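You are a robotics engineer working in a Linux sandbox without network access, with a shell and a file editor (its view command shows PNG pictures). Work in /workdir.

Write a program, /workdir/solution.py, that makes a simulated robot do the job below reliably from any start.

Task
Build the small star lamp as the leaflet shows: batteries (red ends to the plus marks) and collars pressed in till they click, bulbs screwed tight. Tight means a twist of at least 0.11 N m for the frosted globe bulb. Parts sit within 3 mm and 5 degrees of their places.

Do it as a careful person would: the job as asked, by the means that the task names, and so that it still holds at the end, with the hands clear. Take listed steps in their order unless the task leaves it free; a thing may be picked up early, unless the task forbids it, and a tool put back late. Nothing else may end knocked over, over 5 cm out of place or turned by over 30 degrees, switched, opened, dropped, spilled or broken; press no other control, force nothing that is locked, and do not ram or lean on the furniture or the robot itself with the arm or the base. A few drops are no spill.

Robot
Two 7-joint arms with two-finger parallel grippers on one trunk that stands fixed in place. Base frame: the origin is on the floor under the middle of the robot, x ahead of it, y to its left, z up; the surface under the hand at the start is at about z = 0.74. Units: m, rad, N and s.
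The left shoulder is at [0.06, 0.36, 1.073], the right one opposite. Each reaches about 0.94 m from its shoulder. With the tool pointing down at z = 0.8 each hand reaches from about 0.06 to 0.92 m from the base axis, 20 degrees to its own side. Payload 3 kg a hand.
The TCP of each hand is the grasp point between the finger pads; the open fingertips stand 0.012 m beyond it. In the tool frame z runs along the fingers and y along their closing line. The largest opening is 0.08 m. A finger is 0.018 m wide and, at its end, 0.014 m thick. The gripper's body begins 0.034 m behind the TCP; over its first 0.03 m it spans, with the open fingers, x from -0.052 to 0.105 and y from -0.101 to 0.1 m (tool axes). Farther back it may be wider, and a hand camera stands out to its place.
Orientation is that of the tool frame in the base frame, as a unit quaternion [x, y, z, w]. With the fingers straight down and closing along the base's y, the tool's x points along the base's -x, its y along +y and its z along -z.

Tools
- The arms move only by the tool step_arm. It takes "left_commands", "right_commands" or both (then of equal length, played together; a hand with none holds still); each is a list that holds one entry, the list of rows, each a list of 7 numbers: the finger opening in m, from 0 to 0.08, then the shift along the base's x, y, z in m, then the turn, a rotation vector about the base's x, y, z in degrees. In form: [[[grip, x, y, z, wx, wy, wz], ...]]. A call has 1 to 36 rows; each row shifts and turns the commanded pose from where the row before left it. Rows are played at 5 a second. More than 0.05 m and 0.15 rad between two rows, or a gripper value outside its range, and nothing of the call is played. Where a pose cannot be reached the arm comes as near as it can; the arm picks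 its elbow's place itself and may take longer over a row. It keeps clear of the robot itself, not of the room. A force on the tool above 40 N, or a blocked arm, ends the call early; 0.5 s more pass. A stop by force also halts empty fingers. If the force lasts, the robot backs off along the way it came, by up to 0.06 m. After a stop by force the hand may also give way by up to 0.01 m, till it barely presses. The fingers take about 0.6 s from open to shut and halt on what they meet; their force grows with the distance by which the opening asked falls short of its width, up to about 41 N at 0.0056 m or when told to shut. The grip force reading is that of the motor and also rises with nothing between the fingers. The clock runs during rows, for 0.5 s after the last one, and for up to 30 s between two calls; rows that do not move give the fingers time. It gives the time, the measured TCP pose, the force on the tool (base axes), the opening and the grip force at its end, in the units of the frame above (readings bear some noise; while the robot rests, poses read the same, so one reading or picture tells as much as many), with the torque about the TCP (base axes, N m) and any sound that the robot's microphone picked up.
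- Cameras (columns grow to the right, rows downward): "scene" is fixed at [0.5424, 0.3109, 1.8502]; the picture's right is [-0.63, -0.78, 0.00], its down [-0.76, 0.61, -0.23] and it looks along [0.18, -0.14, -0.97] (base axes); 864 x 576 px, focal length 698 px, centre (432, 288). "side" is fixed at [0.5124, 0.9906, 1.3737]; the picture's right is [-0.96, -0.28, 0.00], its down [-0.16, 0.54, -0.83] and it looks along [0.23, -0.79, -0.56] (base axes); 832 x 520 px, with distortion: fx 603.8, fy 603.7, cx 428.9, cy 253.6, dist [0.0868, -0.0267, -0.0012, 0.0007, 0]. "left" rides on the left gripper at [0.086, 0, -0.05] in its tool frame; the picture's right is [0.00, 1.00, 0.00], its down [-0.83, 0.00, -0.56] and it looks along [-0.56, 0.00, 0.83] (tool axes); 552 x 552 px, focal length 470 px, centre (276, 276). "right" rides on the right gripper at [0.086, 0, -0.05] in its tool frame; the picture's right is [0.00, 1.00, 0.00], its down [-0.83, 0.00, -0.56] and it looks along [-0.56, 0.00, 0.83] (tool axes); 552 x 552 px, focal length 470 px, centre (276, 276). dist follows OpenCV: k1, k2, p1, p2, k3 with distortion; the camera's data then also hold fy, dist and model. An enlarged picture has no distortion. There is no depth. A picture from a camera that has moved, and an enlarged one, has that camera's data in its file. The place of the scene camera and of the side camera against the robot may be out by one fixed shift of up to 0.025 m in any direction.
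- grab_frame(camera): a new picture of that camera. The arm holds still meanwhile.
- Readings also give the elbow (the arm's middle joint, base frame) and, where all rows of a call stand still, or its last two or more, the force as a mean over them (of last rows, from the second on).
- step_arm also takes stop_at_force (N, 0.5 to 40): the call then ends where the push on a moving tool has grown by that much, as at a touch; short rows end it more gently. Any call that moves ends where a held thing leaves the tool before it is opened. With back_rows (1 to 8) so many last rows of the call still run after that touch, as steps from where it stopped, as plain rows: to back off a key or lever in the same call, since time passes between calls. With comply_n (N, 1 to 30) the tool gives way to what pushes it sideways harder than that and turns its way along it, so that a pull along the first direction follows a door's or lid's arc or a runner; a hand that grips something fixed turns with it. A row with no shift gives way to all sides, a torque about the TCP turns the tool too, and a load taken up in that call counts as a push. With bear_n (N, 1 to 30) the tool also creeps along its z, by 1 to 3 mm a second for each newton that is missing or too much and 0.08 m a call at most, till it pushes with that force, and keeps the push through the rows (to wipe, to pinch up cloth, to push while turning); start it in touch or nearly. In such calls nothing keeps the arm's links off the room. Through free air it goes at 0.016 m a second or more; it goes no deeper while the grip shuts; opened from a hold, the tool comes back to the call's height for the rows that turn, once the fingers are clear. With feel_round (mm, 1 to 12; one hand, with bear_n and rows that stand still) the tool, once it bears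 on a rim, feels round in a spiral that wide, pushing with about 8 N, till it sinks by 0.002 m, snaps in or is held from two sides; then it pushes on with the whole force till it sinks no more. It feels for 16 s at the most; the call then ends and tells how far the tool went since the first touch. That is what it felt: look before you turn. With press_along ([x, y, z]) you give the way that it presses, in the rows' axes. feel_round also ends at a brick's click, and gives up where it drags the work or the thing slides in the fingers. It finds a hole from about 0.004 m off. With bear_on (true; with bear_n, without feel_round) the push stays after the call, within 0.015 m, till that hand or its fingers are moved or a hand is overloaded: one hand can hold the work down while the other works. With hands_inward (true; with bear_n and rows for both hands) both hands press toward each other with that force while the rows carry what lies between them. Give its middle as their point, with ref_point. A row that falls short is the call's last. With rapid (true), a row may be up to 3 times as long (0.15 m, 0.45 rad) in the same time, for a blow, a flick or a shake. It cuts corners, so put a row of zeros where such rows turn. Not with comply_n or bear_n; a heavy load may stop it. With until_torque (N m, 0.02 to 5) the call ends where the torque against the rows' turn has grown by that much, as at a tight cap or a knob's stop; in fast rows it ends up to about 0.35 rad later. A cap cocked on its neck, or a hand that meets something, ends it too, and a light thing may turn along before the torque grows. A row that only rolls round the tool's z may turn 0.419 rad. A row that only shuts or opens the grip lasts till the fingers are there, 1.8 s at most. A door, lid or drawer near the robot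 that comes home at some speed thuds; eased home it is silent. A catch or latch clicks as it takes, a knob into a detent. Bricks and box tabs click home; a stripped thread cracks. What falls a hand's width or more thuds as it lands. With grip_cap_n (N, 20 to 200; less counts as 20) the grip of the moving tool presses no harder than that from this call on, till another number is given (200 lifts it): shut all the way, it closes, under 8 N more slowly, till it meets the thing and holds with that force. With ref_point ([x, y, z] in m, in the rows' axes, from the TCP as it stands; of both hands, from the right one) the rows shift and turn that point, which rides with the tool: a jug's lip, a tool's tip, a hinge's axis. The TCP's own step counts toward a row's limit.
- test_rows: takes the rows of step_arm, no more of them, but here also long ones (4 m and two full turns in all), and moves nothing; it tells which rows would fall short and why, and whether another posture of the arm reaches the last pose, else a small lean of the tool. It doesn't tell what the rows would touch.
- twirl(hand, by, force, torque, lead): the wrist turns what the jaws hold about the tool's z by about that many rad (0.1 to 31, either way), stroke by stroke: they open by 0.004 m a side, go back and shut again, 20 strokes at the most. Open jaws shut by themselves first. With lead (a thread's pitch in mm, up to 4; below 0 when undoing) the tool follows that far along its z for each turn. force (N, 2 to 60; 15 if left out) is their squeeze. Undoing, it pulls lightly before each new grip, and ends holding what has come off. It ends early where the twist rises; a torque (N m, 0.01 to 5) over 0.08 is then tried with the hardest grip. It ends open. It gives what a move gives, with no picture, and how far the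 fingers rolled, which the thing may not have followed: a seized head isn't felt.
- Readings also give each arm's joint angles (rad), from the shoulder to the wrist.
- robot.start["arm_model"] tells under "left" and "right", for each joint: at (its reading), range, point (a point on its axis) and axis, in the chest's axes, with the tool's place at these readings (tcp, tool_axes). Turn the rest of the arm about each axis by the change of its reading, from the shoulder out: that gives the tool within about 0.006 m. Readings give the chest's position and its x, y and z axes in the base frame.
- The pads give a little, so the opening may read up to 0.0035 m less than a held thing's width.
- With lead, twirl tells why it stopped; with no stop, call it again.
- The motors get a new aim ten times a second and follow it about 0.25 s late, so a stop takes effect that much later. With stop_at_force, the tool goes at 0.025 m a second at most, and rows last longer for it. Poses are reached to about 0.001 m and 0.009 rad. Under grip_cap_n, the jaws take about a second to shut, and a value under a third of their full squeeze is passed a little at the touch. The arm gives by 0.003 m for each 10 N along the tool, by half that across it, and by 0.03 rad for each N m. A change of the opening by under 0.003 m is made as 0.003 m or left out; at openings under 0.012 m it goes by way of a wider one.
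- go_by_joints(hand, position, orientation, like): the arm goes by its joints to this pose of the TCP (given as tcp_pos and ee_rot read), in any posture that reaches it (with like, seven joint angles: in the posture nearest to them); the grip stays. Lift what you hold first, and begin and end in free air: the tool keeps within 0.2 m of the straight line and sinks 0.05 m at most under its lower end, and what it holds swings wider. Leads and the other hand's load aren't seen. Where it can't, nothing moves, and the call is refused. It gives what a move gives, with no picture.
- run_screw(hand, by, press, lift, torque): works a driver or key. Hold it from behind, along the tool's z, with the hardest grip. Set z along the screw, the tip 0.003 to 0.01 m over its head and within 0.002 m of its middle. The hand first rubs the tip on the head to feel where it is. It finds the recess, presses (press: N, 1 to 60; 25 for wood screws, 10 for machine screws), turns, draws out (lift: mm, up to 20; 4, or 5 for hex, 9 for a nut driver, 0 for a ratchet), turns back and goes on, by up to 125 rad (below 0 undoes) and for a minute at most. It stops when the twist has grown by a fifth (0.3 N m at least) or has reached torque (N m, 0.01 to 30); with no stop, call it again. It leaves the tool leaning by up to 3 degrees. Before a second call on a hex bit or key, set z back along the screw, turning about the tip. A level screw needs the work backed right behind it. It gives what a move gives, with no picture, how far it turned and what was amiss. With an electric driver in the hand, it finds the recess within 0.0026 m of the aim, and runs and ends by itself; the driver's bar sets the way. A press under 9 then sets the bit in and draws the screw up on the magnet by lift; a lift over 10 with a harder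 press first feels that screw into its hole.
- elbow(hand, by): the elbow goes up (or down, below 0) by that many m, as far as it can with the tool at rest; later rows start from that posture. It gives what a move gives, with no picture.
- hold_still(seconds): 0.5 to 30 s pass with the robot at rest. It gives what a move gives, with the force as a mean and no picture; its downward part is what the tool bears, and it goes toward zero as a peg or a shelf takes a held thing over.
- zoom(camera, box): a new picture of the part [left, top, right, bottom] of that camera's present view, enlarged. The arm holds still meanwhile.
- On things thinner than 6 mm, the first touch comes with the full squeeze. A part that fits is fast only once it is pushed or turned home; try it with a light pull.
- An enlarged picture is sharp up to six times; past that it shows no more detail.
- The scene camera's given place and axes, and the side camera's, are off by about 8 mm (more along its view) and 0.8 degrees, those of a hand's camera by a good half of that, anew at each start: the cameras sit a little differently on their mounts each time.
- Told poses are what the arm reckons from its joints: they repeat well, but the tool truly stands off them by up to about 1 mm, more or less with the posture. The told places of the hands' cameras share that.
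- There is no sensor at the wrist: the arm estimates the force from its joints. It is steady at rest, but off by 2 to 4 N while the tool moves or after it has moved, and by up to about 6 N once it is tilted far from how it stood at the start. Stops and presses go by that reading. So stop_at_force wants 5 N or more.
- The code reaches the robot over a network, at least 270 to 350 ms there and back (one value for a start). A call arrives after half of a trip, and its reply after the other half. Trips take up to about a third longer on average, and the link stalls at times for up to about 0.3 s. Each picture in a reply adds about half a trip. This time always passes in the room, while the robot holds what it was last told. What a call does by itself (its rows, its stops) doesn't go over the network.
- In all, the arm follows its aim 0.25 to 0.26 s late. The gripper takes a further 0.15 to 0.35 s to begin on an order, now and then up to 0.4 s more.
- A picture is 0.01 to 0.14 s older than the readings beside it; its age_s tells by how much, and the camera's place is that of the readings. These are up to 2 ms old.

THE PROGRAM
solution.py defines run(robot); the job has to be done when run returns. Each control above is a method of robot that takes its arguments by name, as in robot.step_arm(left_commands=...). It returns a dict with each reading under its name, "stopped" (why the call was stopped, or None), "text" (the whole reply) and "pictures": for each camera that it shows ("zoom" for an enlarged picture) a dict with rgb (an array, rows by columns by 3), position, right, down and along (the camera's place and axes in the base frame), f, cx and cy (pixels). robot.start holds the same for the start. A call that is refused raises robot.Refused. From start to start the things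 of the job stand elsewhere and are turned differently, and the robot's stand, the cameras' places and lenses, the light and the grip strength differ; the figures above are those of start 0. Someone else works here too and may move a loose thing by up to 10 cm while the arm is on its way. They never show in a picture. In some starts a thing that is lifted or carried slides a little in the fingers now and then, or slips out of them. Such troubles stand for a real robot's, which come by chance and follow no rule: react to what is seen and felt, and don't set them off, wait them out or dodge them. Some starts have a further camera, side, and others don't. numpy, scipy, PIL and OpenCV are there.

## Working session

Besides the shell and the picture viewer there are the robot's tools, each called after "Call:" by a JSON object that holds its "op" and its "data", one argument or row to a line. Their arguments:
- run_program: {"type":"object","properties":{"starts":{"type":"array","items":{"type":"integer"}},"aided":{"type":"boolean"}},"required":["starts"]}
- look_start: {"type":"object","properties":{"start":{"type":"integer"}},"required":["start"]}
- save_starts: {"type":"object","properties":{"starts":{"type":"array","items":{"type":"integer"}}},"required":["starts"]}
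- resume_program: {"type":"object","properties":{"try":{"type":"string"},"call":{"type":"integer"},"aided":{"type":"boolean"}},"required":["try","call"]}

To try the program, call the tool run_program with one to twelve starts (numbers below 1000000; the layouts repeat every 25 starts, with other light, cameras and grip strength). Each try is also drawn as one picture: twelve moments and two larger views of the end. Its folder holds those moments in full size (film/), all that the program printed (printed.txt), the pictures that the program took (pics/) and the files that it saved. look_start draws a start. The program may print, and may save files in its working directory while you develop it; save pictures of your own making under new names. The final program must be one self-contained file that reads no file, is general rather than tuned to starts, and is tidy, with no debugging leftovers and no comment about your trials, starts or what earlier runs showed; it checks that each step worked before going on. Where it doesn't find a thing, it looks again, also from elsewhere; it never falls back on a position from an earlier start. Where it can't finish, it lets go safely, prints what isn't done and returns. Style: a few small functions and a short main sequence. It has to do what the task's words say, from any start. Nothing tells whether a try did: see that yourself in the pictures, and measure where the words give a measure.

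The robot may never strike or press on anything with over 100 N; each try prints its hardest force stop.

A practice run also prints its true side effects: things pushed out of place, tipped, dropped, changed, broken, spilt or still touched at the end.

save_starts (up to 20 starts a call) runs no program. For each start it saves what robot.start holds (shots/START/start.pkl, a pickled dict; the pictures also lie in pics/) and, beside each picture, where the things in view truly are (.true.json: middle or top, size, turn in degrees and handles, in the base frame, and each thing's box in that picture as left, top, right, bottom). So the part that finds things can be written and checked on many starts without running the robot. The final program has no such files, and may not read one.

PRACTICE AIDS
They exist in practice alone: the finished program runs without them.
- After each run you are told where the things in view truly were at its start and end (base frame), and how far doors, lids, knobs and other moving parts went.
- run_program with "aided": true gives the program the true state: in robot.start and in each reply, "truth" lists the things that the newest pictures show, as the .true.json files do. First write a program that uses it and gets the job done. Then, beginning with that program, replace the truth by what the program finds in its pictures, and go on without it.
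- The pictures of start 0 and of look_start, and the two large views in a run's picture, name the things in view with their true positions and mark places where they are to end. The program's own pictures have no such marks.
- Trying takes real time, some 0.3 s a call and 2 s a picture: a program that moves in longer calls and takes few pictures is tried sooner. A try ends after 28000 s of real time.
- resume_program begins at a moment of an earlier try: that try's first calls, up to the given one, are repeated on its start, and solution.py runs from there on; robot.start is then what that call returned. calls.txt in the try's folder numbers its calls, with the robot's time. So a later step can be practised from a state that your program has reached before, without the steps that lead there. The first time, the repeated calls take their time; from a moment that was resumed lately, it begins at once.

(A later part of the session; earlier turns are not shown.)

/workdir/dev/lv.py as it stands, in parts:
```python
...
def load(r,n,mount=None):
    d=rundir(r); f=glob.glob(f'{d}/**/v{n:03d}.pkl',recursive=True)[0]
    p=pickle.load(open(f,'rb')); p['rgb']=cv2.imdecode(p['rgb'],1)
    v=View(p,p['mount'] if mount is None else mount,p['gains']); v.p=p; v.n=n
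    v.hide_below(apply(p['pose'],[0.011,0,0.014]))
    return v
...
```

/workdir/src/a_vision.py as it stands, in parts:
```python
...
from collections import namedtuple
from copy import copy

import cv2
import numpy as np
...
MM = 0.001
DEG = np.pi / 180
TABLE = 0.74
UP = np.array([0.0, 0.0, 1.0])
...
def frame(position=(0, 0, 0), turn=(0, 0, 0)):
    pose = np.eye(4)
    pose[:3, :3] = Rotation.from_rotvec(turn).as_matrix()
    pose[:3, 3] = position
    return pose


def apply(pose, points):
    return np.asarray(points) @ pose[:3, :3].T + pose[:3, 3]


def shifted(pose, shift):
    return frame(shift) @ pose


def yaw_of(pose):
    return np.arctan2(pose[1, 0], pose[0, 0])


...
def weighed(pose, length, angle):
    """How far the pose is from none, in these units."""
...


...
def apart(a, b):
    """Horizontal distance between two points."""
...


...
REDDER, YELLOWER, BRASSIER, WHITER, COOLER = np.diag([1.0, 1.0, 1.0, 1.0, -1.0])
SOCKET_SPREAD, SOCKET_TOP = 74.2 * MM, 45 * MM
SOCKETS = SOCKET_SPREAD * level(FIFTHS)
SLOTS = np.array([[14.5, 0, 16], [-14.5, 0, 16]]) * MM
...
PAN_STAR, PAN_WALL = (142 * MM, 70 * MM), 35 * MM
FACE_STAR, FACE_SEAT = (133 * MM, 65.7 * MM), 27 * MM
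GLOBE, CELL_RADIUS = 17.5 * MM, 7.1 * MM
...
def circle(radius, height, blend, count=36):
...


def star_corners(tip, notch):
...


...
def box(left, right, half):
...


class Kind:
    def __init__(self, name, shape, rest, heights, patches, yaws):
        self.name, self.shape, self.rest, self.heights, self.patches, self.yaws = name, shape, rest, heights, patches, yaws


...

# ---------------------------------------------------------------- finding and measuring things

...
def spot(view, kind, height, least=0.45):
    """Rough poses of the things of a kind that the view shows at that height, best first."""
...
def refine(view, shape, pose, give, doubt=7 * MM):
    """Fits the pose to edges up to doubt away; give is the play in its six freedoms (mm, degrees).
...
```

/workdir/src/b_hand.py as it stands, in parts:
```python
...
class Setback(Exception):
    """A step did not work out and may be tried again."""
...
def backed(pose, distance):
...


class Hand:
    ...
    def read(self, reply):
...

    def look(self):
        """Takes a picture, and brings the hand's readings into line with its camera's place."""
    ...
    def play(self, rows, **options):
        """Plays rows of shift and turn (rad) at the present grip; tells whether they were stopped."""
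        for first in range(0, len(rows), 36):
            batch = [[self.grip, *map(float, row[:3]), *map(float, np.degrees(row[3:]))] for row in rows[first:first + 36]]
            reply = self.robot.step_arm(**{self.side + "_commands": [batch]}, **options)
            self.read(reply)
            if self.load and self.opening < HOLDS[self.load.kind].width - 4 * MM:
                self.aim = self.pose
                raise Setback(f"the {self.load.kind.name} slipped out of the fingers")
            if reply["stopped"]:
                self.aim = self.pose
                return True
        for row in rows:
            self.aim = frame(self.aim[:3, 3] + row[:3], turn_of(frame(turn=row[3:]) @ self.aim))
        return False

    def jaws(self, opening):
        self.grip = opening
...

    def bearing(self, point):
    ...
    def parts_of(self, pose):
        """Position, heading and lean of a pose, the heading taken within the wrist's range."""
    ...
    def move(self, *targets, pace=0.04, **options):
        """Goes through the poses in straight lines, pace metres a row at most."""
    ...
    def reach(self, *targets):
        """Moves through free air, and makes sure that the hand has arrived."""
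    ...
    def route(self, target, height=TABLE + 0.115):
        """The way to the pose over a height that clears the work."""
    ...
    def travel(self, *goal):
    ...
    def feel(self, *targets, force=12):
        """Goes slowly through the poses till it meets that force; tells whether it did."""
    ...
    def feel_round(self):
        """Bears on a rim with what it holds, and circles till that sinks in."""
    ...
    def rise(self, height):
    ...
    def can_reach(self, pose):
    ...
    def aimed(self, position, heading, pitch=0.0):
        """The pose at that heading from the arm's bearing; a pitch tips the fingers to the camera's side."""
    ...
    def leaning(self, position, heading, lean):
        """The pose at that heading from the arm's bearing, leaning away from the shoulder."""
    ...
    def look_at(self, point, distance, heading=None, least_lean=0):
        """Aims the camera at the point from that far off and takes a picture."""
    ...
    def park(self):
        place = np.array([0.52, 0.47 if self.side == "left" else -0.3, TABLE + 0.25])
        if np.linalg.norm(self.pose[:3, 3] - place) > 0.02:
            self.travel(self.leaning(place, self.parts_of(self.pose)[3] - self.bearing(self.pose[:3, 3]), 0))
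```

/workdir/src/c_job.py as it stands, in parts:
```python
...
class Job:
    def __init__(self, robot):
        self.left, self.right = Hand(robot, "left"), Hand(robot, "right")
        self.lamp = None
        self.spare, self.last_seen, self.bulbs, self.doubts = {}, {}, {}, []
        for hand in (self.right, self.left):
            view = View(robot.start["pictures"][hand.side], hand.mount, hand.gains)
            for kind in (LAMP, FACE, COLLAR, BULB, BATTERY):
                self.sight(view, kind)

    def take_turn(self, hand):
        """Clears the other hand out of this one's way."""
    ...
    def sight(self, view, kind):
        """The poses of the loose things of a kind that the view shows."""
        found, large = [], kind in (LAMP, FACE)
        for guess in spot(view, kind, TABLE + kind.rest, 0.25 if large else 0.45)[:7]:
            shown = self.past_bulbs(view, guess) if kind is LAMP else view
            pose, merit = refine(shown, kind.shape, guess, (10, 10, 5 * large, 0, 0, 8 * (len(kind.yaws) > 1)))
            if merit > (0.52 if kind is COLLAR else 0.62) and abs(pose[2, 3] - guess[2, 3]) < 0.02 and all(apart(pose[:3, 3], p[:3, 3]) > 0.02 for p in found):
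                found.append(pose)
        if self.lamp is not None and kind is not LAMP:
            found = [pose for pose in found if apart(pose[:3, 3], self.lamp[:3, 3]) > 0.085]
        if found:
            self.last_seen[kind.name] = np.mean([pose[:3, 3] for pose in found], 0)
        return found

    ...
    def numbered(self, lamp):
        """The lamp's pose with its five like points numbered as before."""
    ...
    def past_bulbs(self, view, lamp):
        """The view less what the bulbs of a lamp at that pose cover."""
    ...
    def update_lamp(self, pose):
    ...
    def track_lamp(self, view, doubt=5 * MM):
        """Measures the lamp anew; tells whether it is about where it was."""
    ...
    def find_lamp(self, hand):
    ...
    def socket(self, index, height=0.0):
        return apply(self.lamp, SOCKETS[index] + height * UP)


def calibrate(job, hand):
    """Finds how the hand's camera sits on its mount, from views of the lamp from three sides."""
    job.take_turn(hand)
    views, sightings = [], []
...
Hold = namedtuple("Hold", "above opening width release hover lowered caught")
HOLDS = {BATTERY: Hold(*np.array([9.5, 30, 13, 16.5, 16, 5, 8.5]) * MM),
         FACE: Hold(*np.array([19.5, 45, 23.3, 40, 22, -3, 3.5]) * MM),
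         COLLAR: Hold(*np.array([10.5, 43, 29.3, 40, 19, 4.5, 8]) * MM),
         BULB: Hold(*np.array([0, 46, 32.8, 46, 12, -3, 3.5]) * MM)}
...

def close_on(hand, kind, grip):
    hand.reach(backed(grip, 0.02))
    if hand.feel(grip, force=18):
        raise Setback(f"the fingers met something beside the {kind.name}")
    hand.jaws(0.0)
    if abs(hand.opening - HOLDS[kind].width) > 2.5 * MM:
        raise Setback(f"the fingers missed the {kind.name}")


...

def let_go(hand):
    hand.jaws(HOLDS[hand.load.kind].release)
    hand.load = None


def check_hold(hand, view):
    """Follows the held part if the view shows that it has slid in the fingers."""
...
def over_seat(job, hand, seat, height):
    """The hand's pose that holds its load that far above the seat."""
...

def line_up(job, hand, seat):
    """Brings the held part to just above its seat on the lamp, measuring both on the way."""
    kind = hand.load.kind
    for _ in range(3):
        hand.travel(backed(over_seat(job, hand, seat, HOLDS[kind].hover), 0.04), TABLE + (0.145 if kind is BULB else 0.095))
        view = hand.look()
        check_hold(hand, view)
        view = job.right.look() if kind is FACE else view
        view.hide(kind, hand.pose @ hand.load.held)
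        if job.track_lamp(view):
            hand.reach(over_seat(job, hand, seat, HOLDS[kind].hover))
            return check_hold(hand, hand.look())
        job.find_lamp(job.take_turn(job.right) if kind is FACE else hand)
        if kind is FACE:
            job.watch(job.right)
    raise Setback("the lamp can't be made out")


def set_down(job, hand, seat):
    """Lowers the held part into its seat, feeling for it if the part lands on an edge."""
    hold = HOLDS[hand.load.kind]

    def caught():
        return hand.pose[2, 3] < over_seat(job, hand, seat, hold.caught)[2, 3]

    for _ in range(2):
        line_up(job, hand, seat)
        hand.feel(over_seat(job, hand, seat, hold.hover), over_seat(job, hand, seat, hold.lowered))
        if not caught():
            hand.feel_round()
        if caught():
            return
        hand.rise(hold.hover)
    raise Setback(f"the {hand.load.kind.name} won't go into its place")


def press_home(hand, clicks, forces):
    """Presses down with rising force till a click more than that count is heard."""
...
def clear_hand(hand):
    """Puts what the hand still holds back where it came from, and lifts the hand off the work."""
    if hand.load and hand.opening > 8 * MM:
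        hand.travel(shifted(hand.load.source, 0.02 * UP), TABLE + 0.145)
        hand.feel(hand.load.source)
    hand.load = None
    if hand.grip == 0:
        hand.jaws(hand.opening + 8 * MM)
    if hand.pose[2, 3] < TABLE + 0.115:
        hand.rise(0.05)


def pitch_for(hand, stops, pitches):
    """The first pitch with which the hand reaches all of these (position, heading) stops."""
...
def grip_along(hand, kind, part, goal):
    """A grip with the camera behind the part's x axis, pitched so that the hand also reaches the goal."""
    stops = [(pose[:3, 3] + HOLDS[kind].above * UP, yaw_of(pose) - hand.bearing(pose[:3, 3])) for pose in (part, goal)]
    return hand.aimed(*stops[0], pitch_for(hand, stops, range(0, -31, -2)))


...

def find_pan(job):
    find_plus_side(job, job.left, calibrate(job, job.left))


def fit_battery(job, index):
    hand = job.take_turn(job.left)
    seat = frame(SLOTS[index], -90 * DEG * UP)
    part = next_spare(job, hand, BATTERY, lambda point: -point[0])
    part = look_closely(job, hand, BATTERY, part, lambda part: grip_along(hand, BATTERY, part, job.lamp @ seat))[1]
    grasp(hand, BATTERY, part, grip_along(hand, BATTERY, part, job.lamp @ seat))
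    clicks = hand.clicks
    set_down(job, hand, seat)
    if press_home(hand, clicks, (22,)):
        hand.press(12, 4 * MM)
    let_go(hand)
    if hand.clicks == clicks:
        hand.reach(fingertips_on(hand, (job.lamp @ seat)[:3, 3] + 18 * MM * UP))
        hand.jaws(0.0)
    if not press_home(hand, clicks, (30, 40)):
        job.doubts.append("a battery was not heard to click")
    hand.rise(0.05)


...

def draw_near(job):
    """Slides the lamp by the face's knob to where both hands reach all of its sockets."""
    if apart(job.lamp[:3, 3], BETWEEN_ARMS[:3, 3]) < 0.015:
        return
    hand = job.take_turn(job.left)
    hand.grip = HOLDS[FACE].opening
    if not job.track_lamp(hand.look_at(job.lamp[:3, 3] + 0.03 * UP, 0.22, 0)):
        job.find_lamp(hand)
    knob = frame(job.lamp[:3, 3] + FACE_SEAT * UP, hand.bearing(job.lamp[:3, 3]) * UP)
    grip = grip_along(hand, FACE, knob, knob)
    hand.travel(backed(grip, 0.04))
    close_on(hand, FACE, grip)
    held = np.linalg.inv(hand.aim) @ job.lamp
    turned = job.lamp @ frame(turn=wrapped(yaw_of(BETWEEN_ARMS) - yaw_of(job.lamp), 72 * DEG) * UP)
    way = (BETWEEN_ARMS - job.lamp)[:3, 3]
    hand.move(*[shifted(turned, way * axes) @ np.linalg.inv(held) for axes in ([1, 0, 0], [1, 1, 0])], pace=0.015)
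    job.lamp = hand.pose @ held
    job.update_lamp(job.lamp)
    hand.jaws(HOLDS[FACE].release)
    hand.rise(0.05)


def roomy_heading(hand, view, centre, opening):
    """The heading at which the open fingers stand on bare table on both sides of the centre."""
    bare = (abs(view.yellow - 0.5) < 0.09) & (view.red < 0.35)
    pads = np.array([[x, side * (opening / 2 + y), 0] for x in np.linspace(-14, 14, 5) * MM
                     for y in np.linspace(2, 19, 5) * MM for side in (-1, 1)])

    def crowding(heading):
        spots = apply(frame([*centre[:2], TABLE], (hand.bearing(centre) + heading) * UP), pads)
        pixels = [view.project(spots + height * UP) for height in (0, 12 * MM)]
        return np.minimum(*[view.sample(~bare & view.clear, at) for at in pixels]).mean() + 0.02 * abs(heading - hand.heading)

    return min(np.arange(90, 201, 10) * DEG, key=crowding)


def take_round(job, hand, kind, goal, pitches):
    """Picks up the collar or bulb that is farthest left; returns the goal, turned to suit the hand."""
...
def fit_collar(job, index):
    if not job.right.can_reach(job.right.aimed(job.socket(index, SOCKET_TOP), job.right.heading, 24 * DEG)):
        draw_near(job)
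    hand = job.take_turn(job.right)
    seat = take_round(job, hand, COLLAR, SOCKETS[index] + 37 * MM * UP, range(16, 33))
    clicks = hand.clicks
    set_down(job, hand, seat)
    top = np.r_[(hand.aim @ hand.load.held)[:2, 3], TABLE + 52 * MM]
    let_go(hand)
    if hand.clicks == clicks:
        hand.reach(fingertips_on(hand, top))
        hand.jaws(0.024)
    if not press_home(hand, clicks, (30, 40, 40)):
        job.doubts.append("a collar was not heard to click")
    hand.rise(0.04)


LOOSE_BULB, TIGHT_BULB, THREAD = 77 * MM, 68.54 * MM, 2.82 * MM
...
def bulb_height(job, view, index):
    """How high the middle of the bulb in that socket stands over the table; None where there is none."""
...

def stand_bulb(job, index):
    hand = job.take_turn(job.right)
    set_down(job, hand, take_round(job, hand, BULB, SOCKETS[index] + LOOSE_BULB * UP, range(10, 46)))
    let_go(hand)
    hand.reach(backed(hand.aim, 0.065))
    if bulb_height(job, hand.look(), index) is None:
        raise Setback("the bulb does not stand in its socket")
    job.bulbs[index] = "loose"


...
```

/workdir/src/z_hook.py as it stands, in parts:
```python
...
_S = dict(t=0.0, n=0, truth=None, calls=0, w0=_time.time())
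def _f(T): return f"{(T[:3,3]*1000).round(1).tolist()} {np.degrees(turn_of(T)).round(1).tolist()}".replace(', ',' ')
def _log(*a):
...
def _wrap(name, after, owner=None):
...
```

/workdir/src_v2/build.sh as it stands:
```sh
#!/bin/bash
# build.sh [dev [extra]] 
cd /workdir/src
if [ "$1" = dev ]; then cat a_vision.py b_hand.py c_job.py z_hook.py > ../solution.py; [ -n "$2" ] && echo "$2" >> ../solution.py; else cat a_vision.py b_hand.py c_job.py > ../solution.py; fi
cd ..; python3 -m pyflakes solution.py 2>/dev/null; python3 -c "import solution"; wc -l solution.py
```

```bash
cd /workdir; cat src/z_hook.py; cat dev/lv.py
```

```text
# ================= development hooks (not in the final program) =================
import pickle as _pk, time as _time, traceback as _tb
_S = dict(t=0.0, n=0, truth=None, calls=0, w0=_time.time())
def _f(T): return f"{(T[:3,3]*1000).round(1).tolist()} {np.degrees(turn_of(T)).round(1).tolist()}".replace(', ',' ')
def _log(*a):
    with open('log.txt', 'a') as f: print(f"[{_S['t']:6.1f} c{_S['calls']}]", *a, file=f)
def _why(t): return '' if not t else 'STOP' if 'as much as was asked' in t else t.split('): ',1)[-1][:110]
class _Robot:
    def __init__(s, r): s._r = r; s.start = r.start; s.Refused = r.Refused
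    def __getattr__(s, name):
        def call(**k):
            r = getattr(s._r, name)(**k); _S['t'] = r.get('time_s', _S['t']); _S['calls'] += 1; _S['last'] = r
            if r.get('truth'): _S['truth'] = r['truth']
            sd = 'left' if 'left_commands' in k else 'right'
            short = [l for l in r['text'].split('\n') if 'short' in l or 'reach' in l]
            if name == 'step_arm' and (r['stopped'] or r.get('heard') or short or k.get('stop_at_force', 18) != 18 or 'feel_round' in k):
                _log('    ', sd[0], [b for a, b in k.items() if 'commands' not in a], r[sd+'_tcp_pos'], 'f', r[sd+'_ft_force'], 'tq', r[sd+'_torque'][2], 'op', r[sd+'_opening'], _why(r['stopped']), r.get('heard') or '', [x[:120] for x in short] or '')
            return r
        return call
def _near(point, word):
    T = [t for t in (_S['truth'] or []) if word in t['name']]
    if not T: return ''
    t = min(T, key=lambda t: np.linalg.norm(np.array(t['centre']) - point)); return f"truth {t['centre']} yaw {t['yaw']} tilt {t.get('tilt')}"
_W = dict(pan='pan', face='face', collar='collar', bulb='globe', battery='blue b')
_look = Hand.look
def _look2(s):
    v = _look(s); _S['n'] += 1; v.n = _S['n']; p = dict(_S['last']['pictures'][s.side])
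    p.update(mount=s.mount, gains=s.gains, pose=s.pose, opening=s.opening, truth=_S['last'].get('truth'), lamp=getattr(_S.get('job'), 'lamp', None), call=_S['calls'], bias=s.bias, load=s.load and (s.load.kind.name, s.load.held))
    p['rgb'] = cv2.imencode('.png', p['rgb'])[1]; _pk.dump(p, open(f"v{v.n:03d}.pkl", 'wb')); return v
Hand.look = _look2
_refine = refine
def refine(*a, **k):
    _S['fit'] = _refine(*a, **k); return _S['fit']
def _wrap(name, after, owner=None):
    f = getattr(owner, name) if owner else globals()[name]
    def g(*a, **k):
        r = f(*a, **k); after(r, *a, **k); return r
    g.__name__ = name
    setattr(owner, name, g) if owner else globals().__setitem__(name, g)
_wrap('sight', lambda r, job, v, kind: (r or hasattr(v,'n')) and _log(f"  v{getattr(v,'n',0)} sight", kind.name, [(p[:3,3]*1000).round(1).tolist() for p in r]), Job)
_wrap('track_lamp', lambda r, job, v, *a: _log(f"  v{v.n} lamp", _f(_S['fit'][0]), 'q %.2f' % _S['fit'][1]), Job)
_ls = least_squares
def least_squares(*a, **k):
    r = _ls(*a, **k)
    if len(r.x) == 9: _log('  calib res', r.fun.round(1).reshape(-1, 6).tolist())
    return r
_wrap('calibrate', lambda r, job, h: _log('  mount', h.side, _f(h.mount), 'lamp', _f(job.lamp), _near(job.lamp[:3,3], 'pan')))
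_wrap('look_closely', lambda r, job, h, kind, *g: _log(f"  v{r[0].n} close", _f(r[1]), 'q %.2f' % _S['fit'][1], _near(r[1][:3,3], _W[kind.name])))
def _rel(h):
    kind, held, _ = h.load; T = [t for t in (_S['truth'] or []) if _W[kind.name] in t['name']]
    if not T: return ''
    p = h.pose @ held; t = min(T, key=lambda t: np.linalg.norm(np.array(t['centre']) - p[:3,3]))
    return f"true-est {(apply(np.linalg.inv(p), t['centre'])*1000).round(1).tolist()} yaw {wrapped(t['yaw']*DEG - yaw_of(p))/DEG:.0f} tilt {t.get('tilt')}"
_wrap('grasp', lambda r, h, kind, part, g: _log(f"  v{_S['n']} grasp held", _f(h.load.held), 'bias', (h.bias*1000).round(1), 'op', h.opening, _rel(h)))
_ch = check_hold
def check_hold(h, v):
    old = h.load.held; _ch(h, v)
    _log(f"  v{v.n} hold change", _f(np.linalg.inv(h.pose @ old) @ _S['fit'][0]), 'op', h.opening, 'q %.2f' % _S['fit'][1], 'TAKEN' * (old is not h.load.held), _rel(h))
_wrap('set_down', lambda r, job, h, seat: _log('  set down off', _f(np.linalg.inv(job.lamp @ seat) @ h.pose @ h.load.held)))
_wrap('bulb_height', lambda r, job, v, i: _log(f"  v{v.n} bulb {i} height", r and round(r*1000, 2), 'off', ((_S['fit'][0][:3,3]-job.socket(i))*1000).round(1), 'q %.2f' % _S['fit'][1], _near(job.socket(i, 0.06), 'globe')))
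_wrap('twist', lambda r, h, angle, *a, **k: _log('    twist %.0f tq %.2f' % (angle/DEG, h.torque)))
_wrap('lamp_dragged', lambda r, job, b: _log('    dragged', r, '%.1f' % (wrapped(yaw_of(_S['fit'][0]) - yaw_of(b[0]))/DEG), 'q %.2f' % _S['fit'][1]))
_sb = Setback.__init__
def _sb2(s, *a):
    _sb(s, *a); _S['fails'] = _S.get('fails', 0) + 1; _log('!!!! setback', *a)
    if _S['fails'] > _S.get('maxfail', 99): raise RuntimeError('dev: too many setbacks')
Setback.__init__ = _sb2
_attempt = attempt
def attempt(job, step, *a):
    _S['job'] = job; _log('==', step.__name__, [x for x in a if isinstance(x, (int, np.integer))], 'wall %.0f' % (_time.time()-_S['w0']))
    _S['k'] = _S.get('k', 0) + 1
    if _S.get('resume') and _S['k'] <= _S['resume']['k']: return
    if _S.get('stop') in (step.__name__, _S['k']): raise Setback('dev stop')
    r = _attempt(job, step, *a)
    plain = lambda o: {a: {k.name: v for k, v in b.items()} if a == 'spare' else b for a, b in vars(o).items() if a not in ('robot', 'left', 'right')}
    _pk.dump(dict(k=_S['k'], calls=_S['calls'], n=_S['n'], job=plain(job), left=plain(job.left), right=plain(job.right)), open(f"state{_S['calls']:04d}.pkl", 'wb'))
    return r
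_init = Job.__init__
def _init2(s, robot):
    st = _S.get('resume')
    if not st: return _init(s, robot)
    _S['calls'], _S['n'] = st['calls'], st['n']; s.doubts = []; s.bulbs = {}; vars(s).update(st['job']); s.spare = {k: s.spare[k.name] for k in HOLDS if k.name in s.spare}
    for side in ('left', 'right'):
        h = Hand.__new__(Hand); h.load = None; h.bias = np.zeros(3); vars(h).update(st[side]); h.aim = st[side].get('aim', h.pose); h.robot = robot; setattr(s, side, h)
Job.__init__ = _init2
_run = run
def run(robot):
    try: _run(_Robot(robot))
    except Exception: print(_tb.format_exc())
    _log('end wall %.0f' % (_time.time()-_S['w0']))
import sys, pickle, glob, os
sys.path.insert(0,'/workdir/src'); sys.path.insert(0,'/workdir/dev')
import numpy as np, cv2
_src=''.join(open(f'/workdir/src/{n}.py').read() for n in ('a_vision','b_hand','c_job'))
exec(compile(_src,'sol','exec'))
def rundir(r): 
    return r if '/' in str(r) else sorted(glob.glob(f'/workdir/runs/{int(r):03d}_*'))[0]
def load(r,n,mount=None):
    d=rundir(r); f=glob.glob(f'{d}/**/v{n:03d}.pkl',recursive=True)[0]
    p=pickle.load(open(f,'rb')); p['rgb']=cv2.imdecode(p['rgb'],1)
    v=View(p,p['mount'] if mount is None else mount,p['gains']); v.p=p; v.n=n
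    v.hide_below(apply(p['pose'],[0.011,0,0.014]))
    return v
def F(T): return f"{(T[:3,3]*1000).round(1).tolist()} {np.degrees(turn_of(T)).round(2).tolist()}".replace(', ',' ')
def pic(v,items=(),box=None,size=552,label=None):
    im=v.p['rgb'][...,::-1].copy()
    x0,y0,x1,y1=box or (0,0,552,552); s=size/(x1-x0)
    im=cv2.resize(im[y0:y1,x0:x1],None,fx=s,fy=s,interpolation=cv2.INTER_CUBIC)
    for k,(shape,pose) in enumerate(items):
        rows=shape(apply(np.linalg.inv(pose),v.camera[:3,3]))
        for u in v.project(apply(pose,rows[:,:3])):
            cv2.circle(im,(int((u[0]+.5-x0)*s*8),int((u[1]+.5-y0)*s*8)),8,[(0,255,0),(255,0,255),(0,255,255)][k%3],-1,cv2.LINE_AA,3)
    cv2.putText(im,label or f'v{v.n}',(4,16),0,0.55,(255,255,255),2)
    cv2.putText(im,label or f'v{v.n}',(4,16),0,0.55,(0,0,0),1)
    return im
def sheet(ims,name,cols=4):
    h=max(i.shape[0] for i in ims); w=max(i.shape[1] for i in ims)
    rows=(len(ims)+cols-1)//cols; S=np.zeros((rows*h,cols*w,3),np.uint8)
    for k,i in enumerate(ims): S[k//cols*h:k//cols*h+i.shape[0],k%cols*w:k%cols*w+i.shape[1]]=i
    cv2.imwrite(f'/workdir/view/{name}.png',S)
if __name__=='__main__':
    r=sys.argv[1]; size=int(sys.argv[2]); cols=int(sys.argv[3])
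    sheet([pic(load(r,int(n)),size=size) for n in sys.argv[4:]],'v',cols)
```

```bash
cd /workdir; ls shots | tr '\n' ' '; ls runs | tail -30 | tr '\n' ' '; python3 - <<'E'
import json,glob,numpy as np
for s in range(25):
    fs=glob.glob(f'shots/{s}/**/*.true.json',recursive=True)
    T={}
    for f in fs:
        d=json.load(open(f))
        L=d if isinstance(d,list) else d.get('things',d)
        for t in L: T[t['name']]=t
    if s==0: print(list(T)); print(T[list(T)[0]])
    def g(w): return [t for n,t in T.items() if w in n]
    def c(w): 
        return ' '.join('(%.2f %.2f)'%tuple(t['centre'][:2]) for t in g(w))
    def m(w):
        a=np.array([t['centre'][:2] for t in g(w)]); return 'x%.2f-%.2f y%.2f..%.2f'%(a[:,0].min(),a[:,0].max(),a[:,1].min(),a[:,1].max()) if len(a) else ''
    print(s,'pan',c('pan'),[t['yaw'] for t in g('pan')],'face',c('face'),'bat',c('blue b'),'col',m('collar'),'bulb',m('globe'))
E
```

```text
0 1 10 11 12 13 14 15 16 17 18 19 2 20 21 22 23 24 3 4 5 6 7 8 9 021_start0 022_start0 023_start1 023_start2 023_start3 024_start3 025_start10 025_start11 025_start12 025_start13 025_start14 025_start15 025_start4 025_start5 025_start6 025_start7 025_start8 025_start9 026_start25 026_start26 026_start27 026_start28 026_start32 026_start41 026_start42 026_start43 026_start44 026_start45 026_start46 026_start47 ['black star pan', 'copper star face', 'blue battery', 'brass collar', 'frosted globe bulb', 'gingerbread fence', 'flat-topped fir biscuit']
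{'name': 'black star pan', 'centre': [0.774, 0.147, 0.762], 'size': [0.263, 0.25, 0.045], 'yaw': -96.0, 'tilt': 0, 'foot_top_z': [0.74, 0.785], 'box': [37, 207, 309, 434]}
0 pan (0.77 0.15) [-96.0] face (0.76 0.48) bat (0.64 -0.04) col x0.76-0.76 y-0.27..-0.27 bulb x0.81-0.81 y-0.17..-0.17
1 pan (0.79 0.15) [-77.0] face (0.81 0.48) bat (0.67 -0.07) col x0.61-0.61 y-0.19..-0.19 bulb x0.81-0.81 y-0.17..-0.17
2 pan (0.71 0.14) [-81.0] face (0.78 0.47) bat (0.65 -0.07) col x0.73-0.73 y-0.17..-0.17 bulb x0.84-0.84 y-0.22..-0.22
3 pan (0.75 0.13) [-91.0] face (0.70 0.43) bat (0.68 -0.07) col x0.63-0.63 y-0.20..-0.20 bulb x0.80-0.80 y-0.17..-0.17
4 pan (0.79 0.13) [-92.0] face (0.71 0.48) bat (0.66 -0.07) col x0.67-0.67 y-0.20..-0.20 bulb x0.82-0.82 y-0.20..-0.20
5 pan (0.75 0.16) [-90.0] face (0.76 0.48) bat (0.66 -0.04) col x0.73-0.73 y-0.25..-0.25 bulb x0.84-0.84 y-0.18..-0.18
6 pan (0.79 0.16) [-94.0] face (0.76 0.49) bat (0.63 -0.05) col x0.64-0.64 y-0.21..-0.21 bulb x0.82-0.82 y-0.14..-0.14
7 pan (0.73 0.16) [-86.0] face (0.78 0.46) bat (0.63 -0.05) col x0.63-0.63 y-0.24..-0.24 bulb x0.81-0.81 y-0.19..-0.19
8 pan (0.72 0.13) [-89.0] face (0.76 0.49) bat (0.66 -0.06) col x0.70-0.70 y-0.25..-0.25 bulb x0.83-0.83 y-0.21..-0.21
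9 pan (0.78 0.14) [-85.0] face (0.72 0.46) bat (0.66 -0.06) col x0.64-0.64 y-0.20..-0.20 bulb x0.81-0.81 y-0.17..-0.17
10 pan (0.72 0.13) [-93.0] face (0.77 0.46) bat (0.65 -0.06) col x0.71-0.71 y-0.24..-0.24 bulb x0.81-0.81 y-0.17..-0.17
11 pan (0.80 0.14) [-83.0] face (0.75 0.47) bat (0.64 -0.07) col x0.74-0.74 y-0.07..-0.07 bulb x0.83-0.83 y-0.22..-0.22
12 pan (0.74 0.13) [-85.0] face (0.76 0.46) bat (0.64 -0.06) col x0.61-0.61 y-0.24..-0.24 bulb x0.81-0.81 y-0.21..-0.21
13 pan (0.72 0.12) [-90.0] face (0.76 0.46) bat (0.64 -0.05) col x0.65-0.65 y-0.24..-0.24 bulb x0.82-0.82 y-0.18..-0.18
14 pan (0.80 0.15) [-94.0] face (0.78 0.46) bat (0.67 -0.05) col x0.67-0.67 y-0.20..-0.20 bulb x0.80-0.80 y-0.16..-0.16
15 pan (0.77 0.12) [-86.0] face (0.81 0.42) bat (0.63 -0.06) col x0.65-0.65 y-0.26..-0.26 bulb x0.84-0.84 y-0.19..-0.19
16 pan (0.73 0.13) [-92.0] face (0.77 0.48) bat (0.68 -0.07) col x0.62-0.62 y-0.21..-0.21 bulb x0.82-0.82 y-0.19..-0.19
17 pan (0.77 0.15) [-98.0] face (0.81 0.46) bat (0.68 -0.05) col x0.71-0.71 y-0.22..-0.22 bulb x0.81-0.81 y-0.20..-0.20
18 pan (0.74 0.13) [-86.0] face (0.78 0.48) bat (0.68 -0.05) col x0.70-0.70 y-0.26..-0.26 bulb x0.85-0.85 y-0.21..-0.21
19 pan (0.71 0.13) [-83.0] face (0.74 0.46) bat (0.64 -0.06) col x0.60-0.60 y-0.20..-0.20 bulb x0.84-0.84 y-0.22..-0.22
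20 pan (0.75 0.14) [-83.0] face (0.77 0.45) bat (0.63 -0.06) col x0.60-0.60 y-0.20..-0.20 bulb x0.82-0.82 y-0.20..-0.20
21 pan (0.81 0.13) [-93.0] face (0.73 0.42) bat (0.64 -0.01) col x0.61-0.61 y-0.17..-0.17 bulb x0.80-0.80 y-0.19..-0.19
22 pan (0.78 0.15) [-94.0] face (0.83 0.46) bat (0.65 -0.06) col x0.68-0.68 y-0.14..-0.14 bulb x0.84-0.84 y-0.19..-0.19
23 pan (0.80 0.15) [-94.0] face (0.81 0.45) bat (0.64 -0.05) col x0.64-0.64 y-0.22..-0.22 bulb x0.81-0.81 y-0.17..-0.17
24 pan (0.72 0.15) [-97.0] face (0.73 0.47) bat (0.63 -0.05) col x0.64-0.64 y-0.25..-0.25 bulb x0.82-0.82 y-0.21..-0.21
```

View /workdir/start0/pics/000_scene.png

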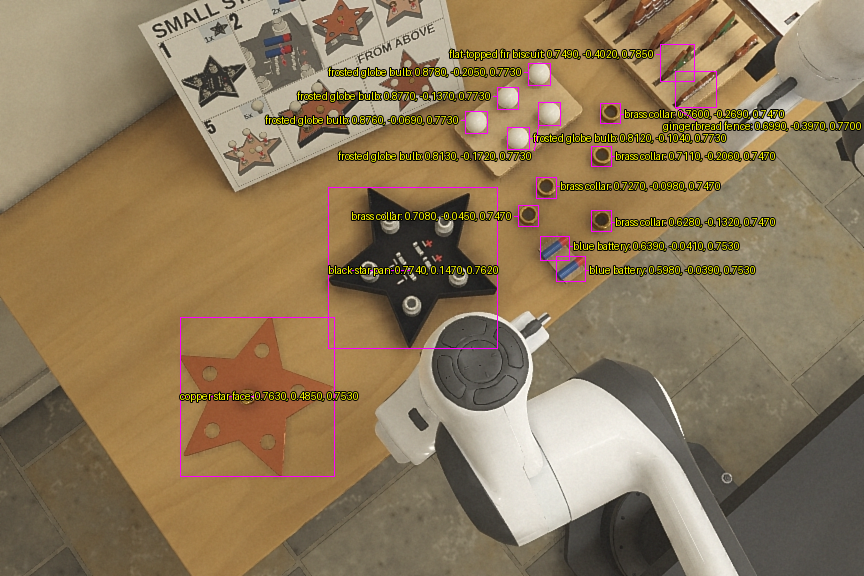

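```bash
cd /workdir; rm -rf src_v3; cp -r src src_v3; python3 - <<'E'
import re
p='src/c_job.py'; s=open(p).read()
def rep(a,b,n=1):
    global s
    assert s.count(a)==n,(a,s.count(a)); s=s.replace(a,b)

rep('''        self.lamp = None
        self.spare,''','''        self.lamp, self.faced = None, False
        self.spare,''')
rep('''        found, large = [], kind in (LAMP, FACE)
        for guess in spot(view, kind, TABLE + kind.rest, 0.25 if large else 0.45)[:7]:
            shown = self.past_bulbs(view, guess) if kind is LAMP else view
            pose, merit = refine(shown, kind.shape, guess, (10, 10, 5 * large, 0, 0, 8 * (len(kind.yaws) > 1)))
            if merit > (0.52 if kind is COLLAR else 0.62) and abs(pose[2, 3] - guess[2, 3]) < 0.02 and all(apart(pose[:3, 3], p[:3, 3]) > 0.02 for p in found):
                found.append(pose)
''','''        found = []
        for guess in spot(view, kind, TABLE + kind.rest, 0.25 if kind in (LAMP, FACE) else 0.45)[:7]:
            shown = self.past_bulbs(view, guess) if kind is LAMP else view
            pose, merit = refine(shown, kind.shape, guess, (10, 10, kind.give, 0, 0, 8 * (len(kind.yaws) > 1)))
            likely = merit > (0.52 if kind is COLLAR else 0.62) and abs(pose[2, 3] - guess[2, 3]) < 0.02
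            if likely and all(apart(pose[:3, 3], other[:3, 3]) > 0.014 for other in found):
                found.append(pose)
''')
rep("COLLAR: Hold(*np.array([10.5, 43, 29.3, 40, 19, 4.5, 8]) * MM)","COLLAR: Hold(*np.array([10.5, 43, 29.3, 40, 19, 0.5, 4.5]) * MM)")
rep('''def close_on(hand, kind, grip):
    hand.reach(backed(grip, 0.02))
    if hand.feel(grip, force=18):
        raise Setback(f"the fingers met something beside the {kind.name}")
    hand.jaws(0.0)
    if abs(hand.opening - HOLDS[kind].width) > 2.5 * MM:
        raise Setback(f"the fingers missed the {kind.name}")
''','''def close_on(hand, name, width, grip):
    hand.reach(backed(grip, 0.02))
    if hand.feel(grip, force=18):
        raise Setback(f"the fingers met something beside the {name}")
    hand.jaws(0.0)
    if abs(hand.opening - width) > 2.5 * MM:
        raise Setback(f"the fingers missed the {name}")
''')
rep("    close_on(hand, kind, grip)\n","    close_on(hand, kind.name, HOLDS[kind].width, grip)\n")
rep('''    hold = HOLDS[hand.load.kind]

    def caught():
        return hand.pose[2, 3] < over_seat(job, hand, seat, hold.caught)[2, 3]

    for _ in range(2):
        line_up(job, hand, seat)
        hand.feel(over_seat(job, hand, seat, hold.hover), over_seat(job, hand, seat, hold.lowered))
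        if not caught():
            hand.feel_round()
        if caught():
            return
        hand.rise(hold.hover)
    raise Setback(f"the {hand.load.kind.name} won't go into its place")
''','''    line_up(job, hand, seat)
    hover, lowered, caught = [over_seat(job, hand, seat, height) for height in HOLDS[hand.load.kind][-3:]]
    hand.feel(hover, lowered)
    if hand.pose[2, 3] > caught[2, 3]:
        hand.feel_round()
    if hand.pose[2, 3] > caught[2, 3]:
        raise Setback(f"the {hand.load.kind.name} won't go into its place")


def seen_seated(job, hand, kind, seat):
    """Tells whether a picture shows the part in its seat."""
    view = hand.look_at(job.lamp[:3, 3] + 0.03 * UP, 0.22, 0)
    job.track_lamp(view)
    pose, merit = refine(view, kind.shape, job.lamp @ seat, (3, 3, 10, 5, 5, 2))
    return merit > 0.5 and abs(weighed(np.linalg.inv(job.lamp @ seat) @ pose, 3.5 * MM, 3 * DEG)).max() < 1
''')
rep('''    if hand.load and hand.opening > 8 * MM:
        hand.travel(shifted(hand.load.source, 0.02 * UP), TABLE + 0.145)
        hand.feel(hand.load.source)
    hand.load = None
''','''    load, hand.load = hand.load, None
    if load and hand.opening > 8 * MM:
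        hand.move(*hand.route(shifted(load.source, 0.03 * UP), TABLE + 0.145))
        hand.feel(load.source)
''')
rep('''    return hand.aimed(*stops[0], pitch_for(hand, stops, range(0, -31, -2)))
''','''    return hand.aimed(*stops[0], pitch_for(hand, stops, range(0, -11 if kind is BATTERY else -31, -2)))


def slide_lamp(job, goal):
    """Slides the lamp over the table, by the face's knob or, till the face is on, by the nearest socket."""
    hand = job.take_turn(job.left)
    hand.grip = HOLDS[FACE].opening
    if not job.track_lamp(hand.look_at(job.lamp[:3, 3] + 0.03 * UP, 0.22, 0)):
        job.find_lamp(hand)
    if job.faced:
        handle, width = job.lamp[:3, 3] + (FACE_SEAT + HOLDS[FACE].above) * UP, HOLDS[FACE].width
    else:
        handle, width = job.socket(job.by_distance(hand)[0], SOCKET_TOP + 5 * MM), 20.6 * MM
    grip = hand.aimed(handle, 0, pitch_for(hand, [(handle, 0)], range(0, -31, -2)))
    hand.travel(backed(grip, 0.04))
    close_on(hand, "lamp", width, grip)
    held = np.linalg.inv(hand.aim) @ job.lamp
    hand.move(job.numbered(goal) @ np.linalg.inv(held), pace=0.015)
    job.lamp = hand.pose @ held
    job.update_lamp(job.lamp)
    hand.jaws(HOLDS[FACE].release)
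    hand.rise(0.05)
    if not job.track_lamp(hand.look_at(job.lamp[:3, 3] + 0.03 * UP, 0.22, 0)):
        job.find_lamp(hand)
''')
rep('''    seat = frame(SLOTS[index], -90 * DEG * UP)
    part = next_spare''','''    seat = frame(SLOTS[index], -90 * DEG * UP)
    if not all(hand.can_reach(hand.aimed(slot + HOLDS[BATTERY].above * UP, 0)) for slot in apply(job.lamp, SLOTS)):
        slide_lamp(job, frame(BEFORE_LEFT_ARM, yaw_of(job.lamp) * UP))
    part = next_spare''')
rep('''    if not press_home(hand, clicks, (30, 40)):
        job.doubts.append("a battery was not heard to click")
    hand.rise(0.05)
''','''    clicked = press_home(hand, clicks, (30, 40))
    hand.rise(0.05)
    if not clicked:
        if not seen_seated(job, hand, BATTERY, seat):
            raise Setback("the battery does not lie in its holder")
        job.doubts.append("a battery was not heard to click")
''')
rep('''    let_go(hand)
    hand.rise(0.05)


BETWEEN_ARMS = frame((0.66, 0.145, TABLE), 5 * DEG * UP)
''','''    let_go(hand)
    hand.rise(0.05)
    job.faced = True
    if not seen_seated(job, hand, FACE, seat):
        job.doubts.append("the face was not seen to lie flat in the pan")
''')
a=s.index('def draw_near(job):'); b=s.index('def roomy_heading')
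s=s[:a]+'''def draw_near(job):
    """Brings the lamp to where both hands reach all of its sockets."""
    if apart(job.lamp[:3, 3], BETWEEN_ARMS) > 0.015:
        slide_lamp(job, frame(BETWEEN_ARMS, 5 * DEG * UP))


'''+s[b:]
rep('''def find_pan(job):''','''BEFORE_LEFT_ARM, BETWEEN_ARMS = (0.755, 0.14, TABLE), (0.66, 0.145, TABLE)


def find_pan(job):''')
rep('''    seat = take_round(job, hand, COLLAR, SOCKETS[index] + 37 * MM * UP, range(16, 33))
''','''    seat = take_round(job, hand, COLLAR, SOCKETS[index] + 37 * MM * UP, range(16, 33)) @ frame((0.5 * MM, 0, 0))
''')
rep('''    if bulb_height(job, hand.look(), index) is None:
        raise''','''    if bulb_height(job, hand.look(), index) is None and look_again(job, hand, index) is None:
        raise''')
rep('''def stand_bulb(job, index):''','''def look_again(job, hand, index):
    view = hand.look_at(job.socket(index, LOOSE_BULB), 0.2)
    job.track_lamp(view)
    return bulb_height(job, view, index)


def stand_bulb(job, index):''')
rep('''        return apply(self.lamp, SOCKETS[index] + height * UP)
''','''        return apply(self.lamp, SOCKETS[index] + height * UP)

    def by_distance(self, hand):
        """The sockets' numbers, the one nearest to that arm first."""
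        return sorted(range(5), key=lambda index: apart(self.socket(index), hand.shoulder))
''')
a=s.index('def attempt(job')
s=s[:a]+'''# ---------------------------------------------------------------- the job

def attempt(job, step, *arguments):
    """Does a step, clearing the hands and beginning it anew after each setback."""
    for _ in range(6):
        try:
            return step(job, *arguments)
        except Setback as setback:
            print(f"{step.__name__}: {setback}")
            job.spare.clear()
            for hand in (job.left, job.right):
                clear_hand(hand)
    raise Setback(f"{step.__name__} kept failing")


def batteries(job):
    attempt(job, find_pan)
    for index in range(2):
        attempt(job, fit_battery, index)


def face(job):
    attempt(job, calibrate, job.right)
    attempt(job, lay_face)


def collars(job):
    for index in job.by_distance(job.right):
        attempt(job, fit_collar, index)


def bulbs(job):
    attempt(job, draw_near)
    for index in job.by_distance(job.right)[::-1]:
        attempt(job, stand_bulb, index)
    attempt(job, stand_by)
    for index in range(5):
        attempt(job, tighten_bulb, index)


def run(robot):
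    job = Job(robot)
    stages = [batteries, face, collars, bulbs]
    try:
        while stages:
            stages[0](job)
            stages.pop(0)
    except Setback as setback:
        print(f"Not done: {', '.join(stage.__name__ for stage in stages)} ({setback}).")
    for doubt in job.doubts:
        print(f"Not certain: {doubt}.")
    job.left.park()
    job.right.park()
'''
open(p,'w').write(s)

p='src/a_vision.py'; s=open(p).read()
a=s.index('class Kind:'); b=s.index('# ---------------------------------------------------------------- finding')
s=s[:a]+'''@dataclass(eq=False)
class Kind:
    """How a kind of thing is told: its edges, and its coloured patches as they show between two heights."""
    name: str
    shape: object
    rest: float
    give: float
    heights: tuple
    patches: list
    yaws: object = (0,)


STAR_YAWS = np.arange(0, 72, 4) * DEG
LAMP = Kind("pan", lamp_shape, 0, 5, (0, PAN_WALL), [(is_lamp, star_corners(*PAN_STAR))], STAR_YAWS)
FACE = Kind("face", face_shape, 0, 5, (0, 3 * MM), [(is_copper, star_corners(*FACE_STAR))], STAR_YAWS)
COLLAR = Kind("collar", collar_shape, 7 * MM, 0, (-7 * MM, 7 * MM), [(is_brass, circle(15.5 * MM, 0, WHITER))])
BULB = Kind("bulb", globe_shape, 43.8 * MM, 0, (-4 * MM, 4 * MM), [(is_white, circle(GLOBE, 0, WHITER))])
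BATTERY = Kind("battery", battery_shape, 13 * MM, 10, (-2 * MM, 2 * MM),
               [(is_blue, box(-25, 11, 7)), (is_red, box(11, 25, 7))], np.arange(0, 360, 12) * DEG)


'''+s[b:]
rep("from copy import copy\n","from copy import copy\nfrom dataclasses import dataclass\n")
open(p,'w').write(s)

p='src/b_hand.py'; s=open(p).read()
rep('''            reply = self.robot.step_arm(**{self.side + "_commands": [batch]}, **options)
''','''            try:
                reply = self.robot.step_arm(**{self.side + "_commands": [batch]}, **options)
            except self.robot.Refused as refusal:
                raise Setback(f"the {self.side} hand refused a move: {refusal}") from refusal
''')
rep('''            self.travel(self.leaning(place, self.parts_of(self.pose)[3] - self.bearing(self.pose[:3, 3]), 0))''',
'''            heading = self.parts_of(self.pose)[3] - self.bearing(self.pose[:3, 3])
            self.move(*self.route(self.leaning(place, heading, 0)))''')
open(p,'w').write(s)

p='src/z_hook.py'; s=open(p).read()
rep("_wrap('twist',","_wrap('seen_seated', lambda r, job, h, kind, seat: _log('  seated', r, _f(np.linalg.inv(job.lamp @ seat) @ _S['fit'][0]), 'q %.2f' % _S['fit'][1]))\n_wrap('twist',")
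rep("s.doubts = []; s.bulbs = {};","s.doubts = []; s.bulbs = {}; s.faced = st['k'] >= 5;")
open(p,'w').write(s)
E
src/build.sh dev; grep -n "dataclass" solution.py; python3 --version; cat runs/026_start42/calls.txt | head -5
```

```text
1192 solution.py
4:from dataclasses import dataclass
266:@dataclass(eq=False)
Python 3.13.15
1 2.9 s step_arm
2 4.9 s step_arm
3 5.2 s grab_frame
4 9.0 s step_arm
5 9.3 s grab_frame
```

```bash
cd /workdir; python3 - <<'E'
p='src/c_job.py'; s=open(p).read()
def rep(a,b,n=1):
    global s
    assert s.count(a)==n,(a,s.count(a)); s=s.replace(a,b)
rep('''            shown = self.past_bulbs(view, guess) if kind is LAMP else view
            pose, merit = refine(shown, kind.shape, guess, (10, 10, kind.give, 0, 0, 8 * (len(kind.yaws) > 1)))
''','''            pose, merit = measure(self.past_bulbs(view, guess) if kind is LAMP else view, kind, guess)
''')
open(p,'w').write(s)
p='src/a_vision.py'; s=open(p).read()
s+='''

def measure(view, kind, guess):
    """Fits the pose of a thing that lies level; a battery that is not clearly off its cradle lies on it."""
    turn = 8 * (len(kind.yaws) > 1)
    pose, merit = refine(view, kind.shape, guess, (10, 10, kind.give, 0, 0, turn))
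    if kind is BATTERY and abs(pose - guess)[2, 3] < 3 * MM:
        return refine(view, kind.shape, guess, (10, 10, 0, 0, 0, turn))
    return pose, merit
'''
open(p,'w').write(s)
E
src/build.sh dev; cd dev; python3 - <<'E'
from lv import *
import re
J=Job.__new__(Job); J.lamp=None; J.last_seen={}; J.bulbs={}
for d in sorted(glob.glob('/workdir/runs/026_*'))[:12]:
    L=open(d+'/log.txt').read()
    for m in re.finditer(r'v(\d+) sight battery (.*)',L):
        n=int(m.group(1))
        if n==0: continue
        v=load(d,n); r=J.sight(v,BATTERY)
        print(d[-7:],n,m.group(2),'|',[(p[:3,3]*1000).round(1).tolist() for p in r])
E
```

```text
1200 solution.py
start25 4 [[599.3, -39.8, 753.0], [640.8, -45.0, 753.0]] | []
start25 5 [[640.1, -40.3, 753.0], [598.3, -39.4, 753.0]] | [[640.1, -40.8, 753.0], [598.3, -39.8, 753.0]]
start25 6 [[598.4, -39.9, 753.0], [640.4, -40.8, 753.0]] | [[597.3, -43.2, 749.8], [640.4, -41.3, 753.0]]
start25 10 [[599.8, -39.7, 753.0]] | []
start25 11 [[599.4, -39.7, 753.0]] | [[599.4, -40.2, 753.0]]
start26 4 [[630.3, -56.5, 753.0], [669.6, -70.0, 753.0]] | [[630.4, -66.4, 735.1]]
start26 5 [[669.4, -69.3, 753.0], [629.7, -55.8, 753.0]] | [[669.3, -69.7, 753.0], [627.0, -59.0, 749.1]]
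start26 9 [[630.4, -56.0, 753.0]] | [[630.2, -56.4, 753.0]]
start27 4 [[613.3, -70.5, 753.0], [654.7, -73.7, 753.0]] | [[613.5, -80.2, 735.6], [654.7, -73.8, 753.0]]
start27 5 [[654.5, -73.6, 753.0], [612.6, -70.4, 753.0]] | [[654.4, -74.0, 753.0], [612.7, -70.9, 753.0]]
start27 9 [[613.5, -70.4, 753.0]] | [[613.5, -70.9, 753.0]]
start28 4 [[633.4, -72.6, 753.0], [674.6, -66.6, 753.0]] | [[633.7, -83.8, 734.0], [677.0, -76.4, 735.7]]
start28 5 [[674.8, -65.8, 753.0], [633.1, -72.0, 753.0]] | [[674.8, -66.3, 753.0], [633.3, -72.4, 753.0]]
start28 9 [[634.0, -72.4, 753.0]] | [[634.1, -72.9, 753.0]]
start32 4 [] | []
start32 5 [] | []
start32 6 [] | []
start32 7 [] | []
start32 8 [] | []
start32 9 [[630.1, -52.9, 753.0], [590.0, -63.2, 753.0]] | [[630.2, -53.0, 753.0], [590.1, -63.4, 753.0]]
start32 10 [[589.7, -62.7, 753.0], [630.3, -52.1, 753.0]] | [[589.9, -63.1, 753.0], [630.5, -52.6, 753.0]]
start32 14 [[590.5, -62.6, 753.0]] | [[590.7, -63.1, 753.0]]
start41 4 [[679.1, -70.8, 753.0], [638.2, -78.8, 753.0]] | [[682.0, -81.6, 734.3], [638.7, -89.4, 735.2]]
start41 5 [[679.0, -70.2, 753.0], [637.8, -78.4, 753.0]] | [[679.2, -70.7, 753.0], [638.0, -78.9, 753.0]]
start41 9 [[638.6, -78.6, 753.0]] | [[638.7, -79.1, 753.0]]
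start42 4 [[677.3, -48.2, 753.0], [635.9, -52.8, 753.0]] | [[635.3, -63.1, 734.1]]
start42 5 [[677.8, -47.7, 753.0], [636.0, -52.5, 753.0]] | [[677.8, -48.1, 753.0], [636.1, -52.9, 753.0]]
start42 9 [[636.7, -52.5, 753.0]] | [[636.8, -53.0, 753.0]]
start43 4 [[683.2, -52.5, 753.0], [641.7, -53.8, 753.0]] | []
start43 5 [[641.1, -53.6, 753.0], [683.1, -52.2, 753.0]] | [[640.1, -57.2, 749.6], [683.1, -52.8, 753.0]]
start43 9 [[641.1, -53.5, 753.0]] | [[641.1, -53.9, 753.0]]
start44 4 [] | []
start44 5 [] | []
start44 6 [] | []
start44 7 [] | []
start44 8 [] | []
start44 9 [[600.1, -58.4, 753.0], [641.7, -59.1, 753.0]] | [[599.9, -60.6, 750.0], [641.9, -61.7, 749.6]]
start44 10 [[600.3, -58.0, 753.0], [642.1, -58.5, 753.0]] | [[600.3, -58.4, 753.0], [642.1, -58.9, 753.0]]
start44 14 [[601.2, -58.5, 753.0]] | [[601.2, -58.9, 753.0]]
start45 4 [] | []
start45 5 [] | []
start45 6 [] | []
start45 7 [] | []
start45 8 [] | []
start45 9 [[588.7, -49.1, 753.0], [628.4, -61.2, 753.0]] | [[588.6, -49.2, 753.0], [628.4, -63.6, 749.8]]
start45 10 [[628.7, -60.9, 753.0], [588.5, -48.8, 753.0]] | [[628.6, -61.4, 753.0], [588.4, -49.2, 753.0]]
start45 14 [[589.4, -49.3, 753.0]] | [[589.3, -49.7, 753.0]]
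start46 4 [[636.9, -11.9, 753.0], [600.4, -31.8, 753.0]] | [[639.1, -18.8, 739.6], [601.5, -42.6, 734.3]]
start46 5 [[600.0, -32.4, 753.0], [636.7, -11.9, 753.0]] | [[600.3, -32.6, 753.0], [636.9, -12.3, 753.0]]
start46 11 [[601.6, -31.4, 753.0], [637.9, -11.0, 753.0]] | [[601.7, -33.0, 750.0], [637.9, -11.1, 753.0]]
start46 12 [[601.6, -32.5, 753.0], [638.3, -11.3, 753.0]] | [[601.9, -32.7, 753.0], [638.6, -11.7, 753.0], [631.5, 1.0, 753.0]]
start46 18 [[638.4, -10.8, 753.0], [601.2, -30.4, 753.0]] | [[641.5, -20.2, 735.1], [602.2, -39.4, 737.5]]
start46 19 [[600.8, -30.8, 753.0], [638.5, -10.7, 753.0]] | [[601.2, -31.1, 753.0], [638.7, -11.2, 753.0]]
start46 25 [[638.6, -10.6, 753.0], [601.4, -30.3, 753.0]] | [[641.9, -20.6, 734.1], [601.5, -32.2, 749.5]]
start46 26 [[601.1, -31.0, 753.0], [638.8, -10.6, 753.0]] | [[601.5, -31.3, 753.0], [639.1, -11.1, 753.0], [632.3, 1.1, 753.0]]
start46 32 [[601.0, -29.9, 753.0], [637.9, -10.2, 753.0]] | [[601.0, -30.0, 753.0], [641.1, -19.4, 735.8]]
start46 33 [[600.7, -30.7, 753.0], [638.1, -10.4, 753.0]] | [[601.0, -31.0, 753.0], [638.3, -10.9, 753.0], [631.4, 1.4, 753.0]]
start47 4 [[609.0, -70.6, 753.0], [648.1, -56.5, 753.0]] | [[609.1, -70.7, 753.0], [651.5, -67.0, 733.8]]
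start47 5 [[608.3, -70.9, 753.0], [647.9, -56.6, 753.0]] | [[608.5, -71.3, 753.0], [648.0, -57.1, 753.0]]
start47 9 [[609.4, -70.2, 753.0]] | [[609.6, -70.7, 753.0]]
```

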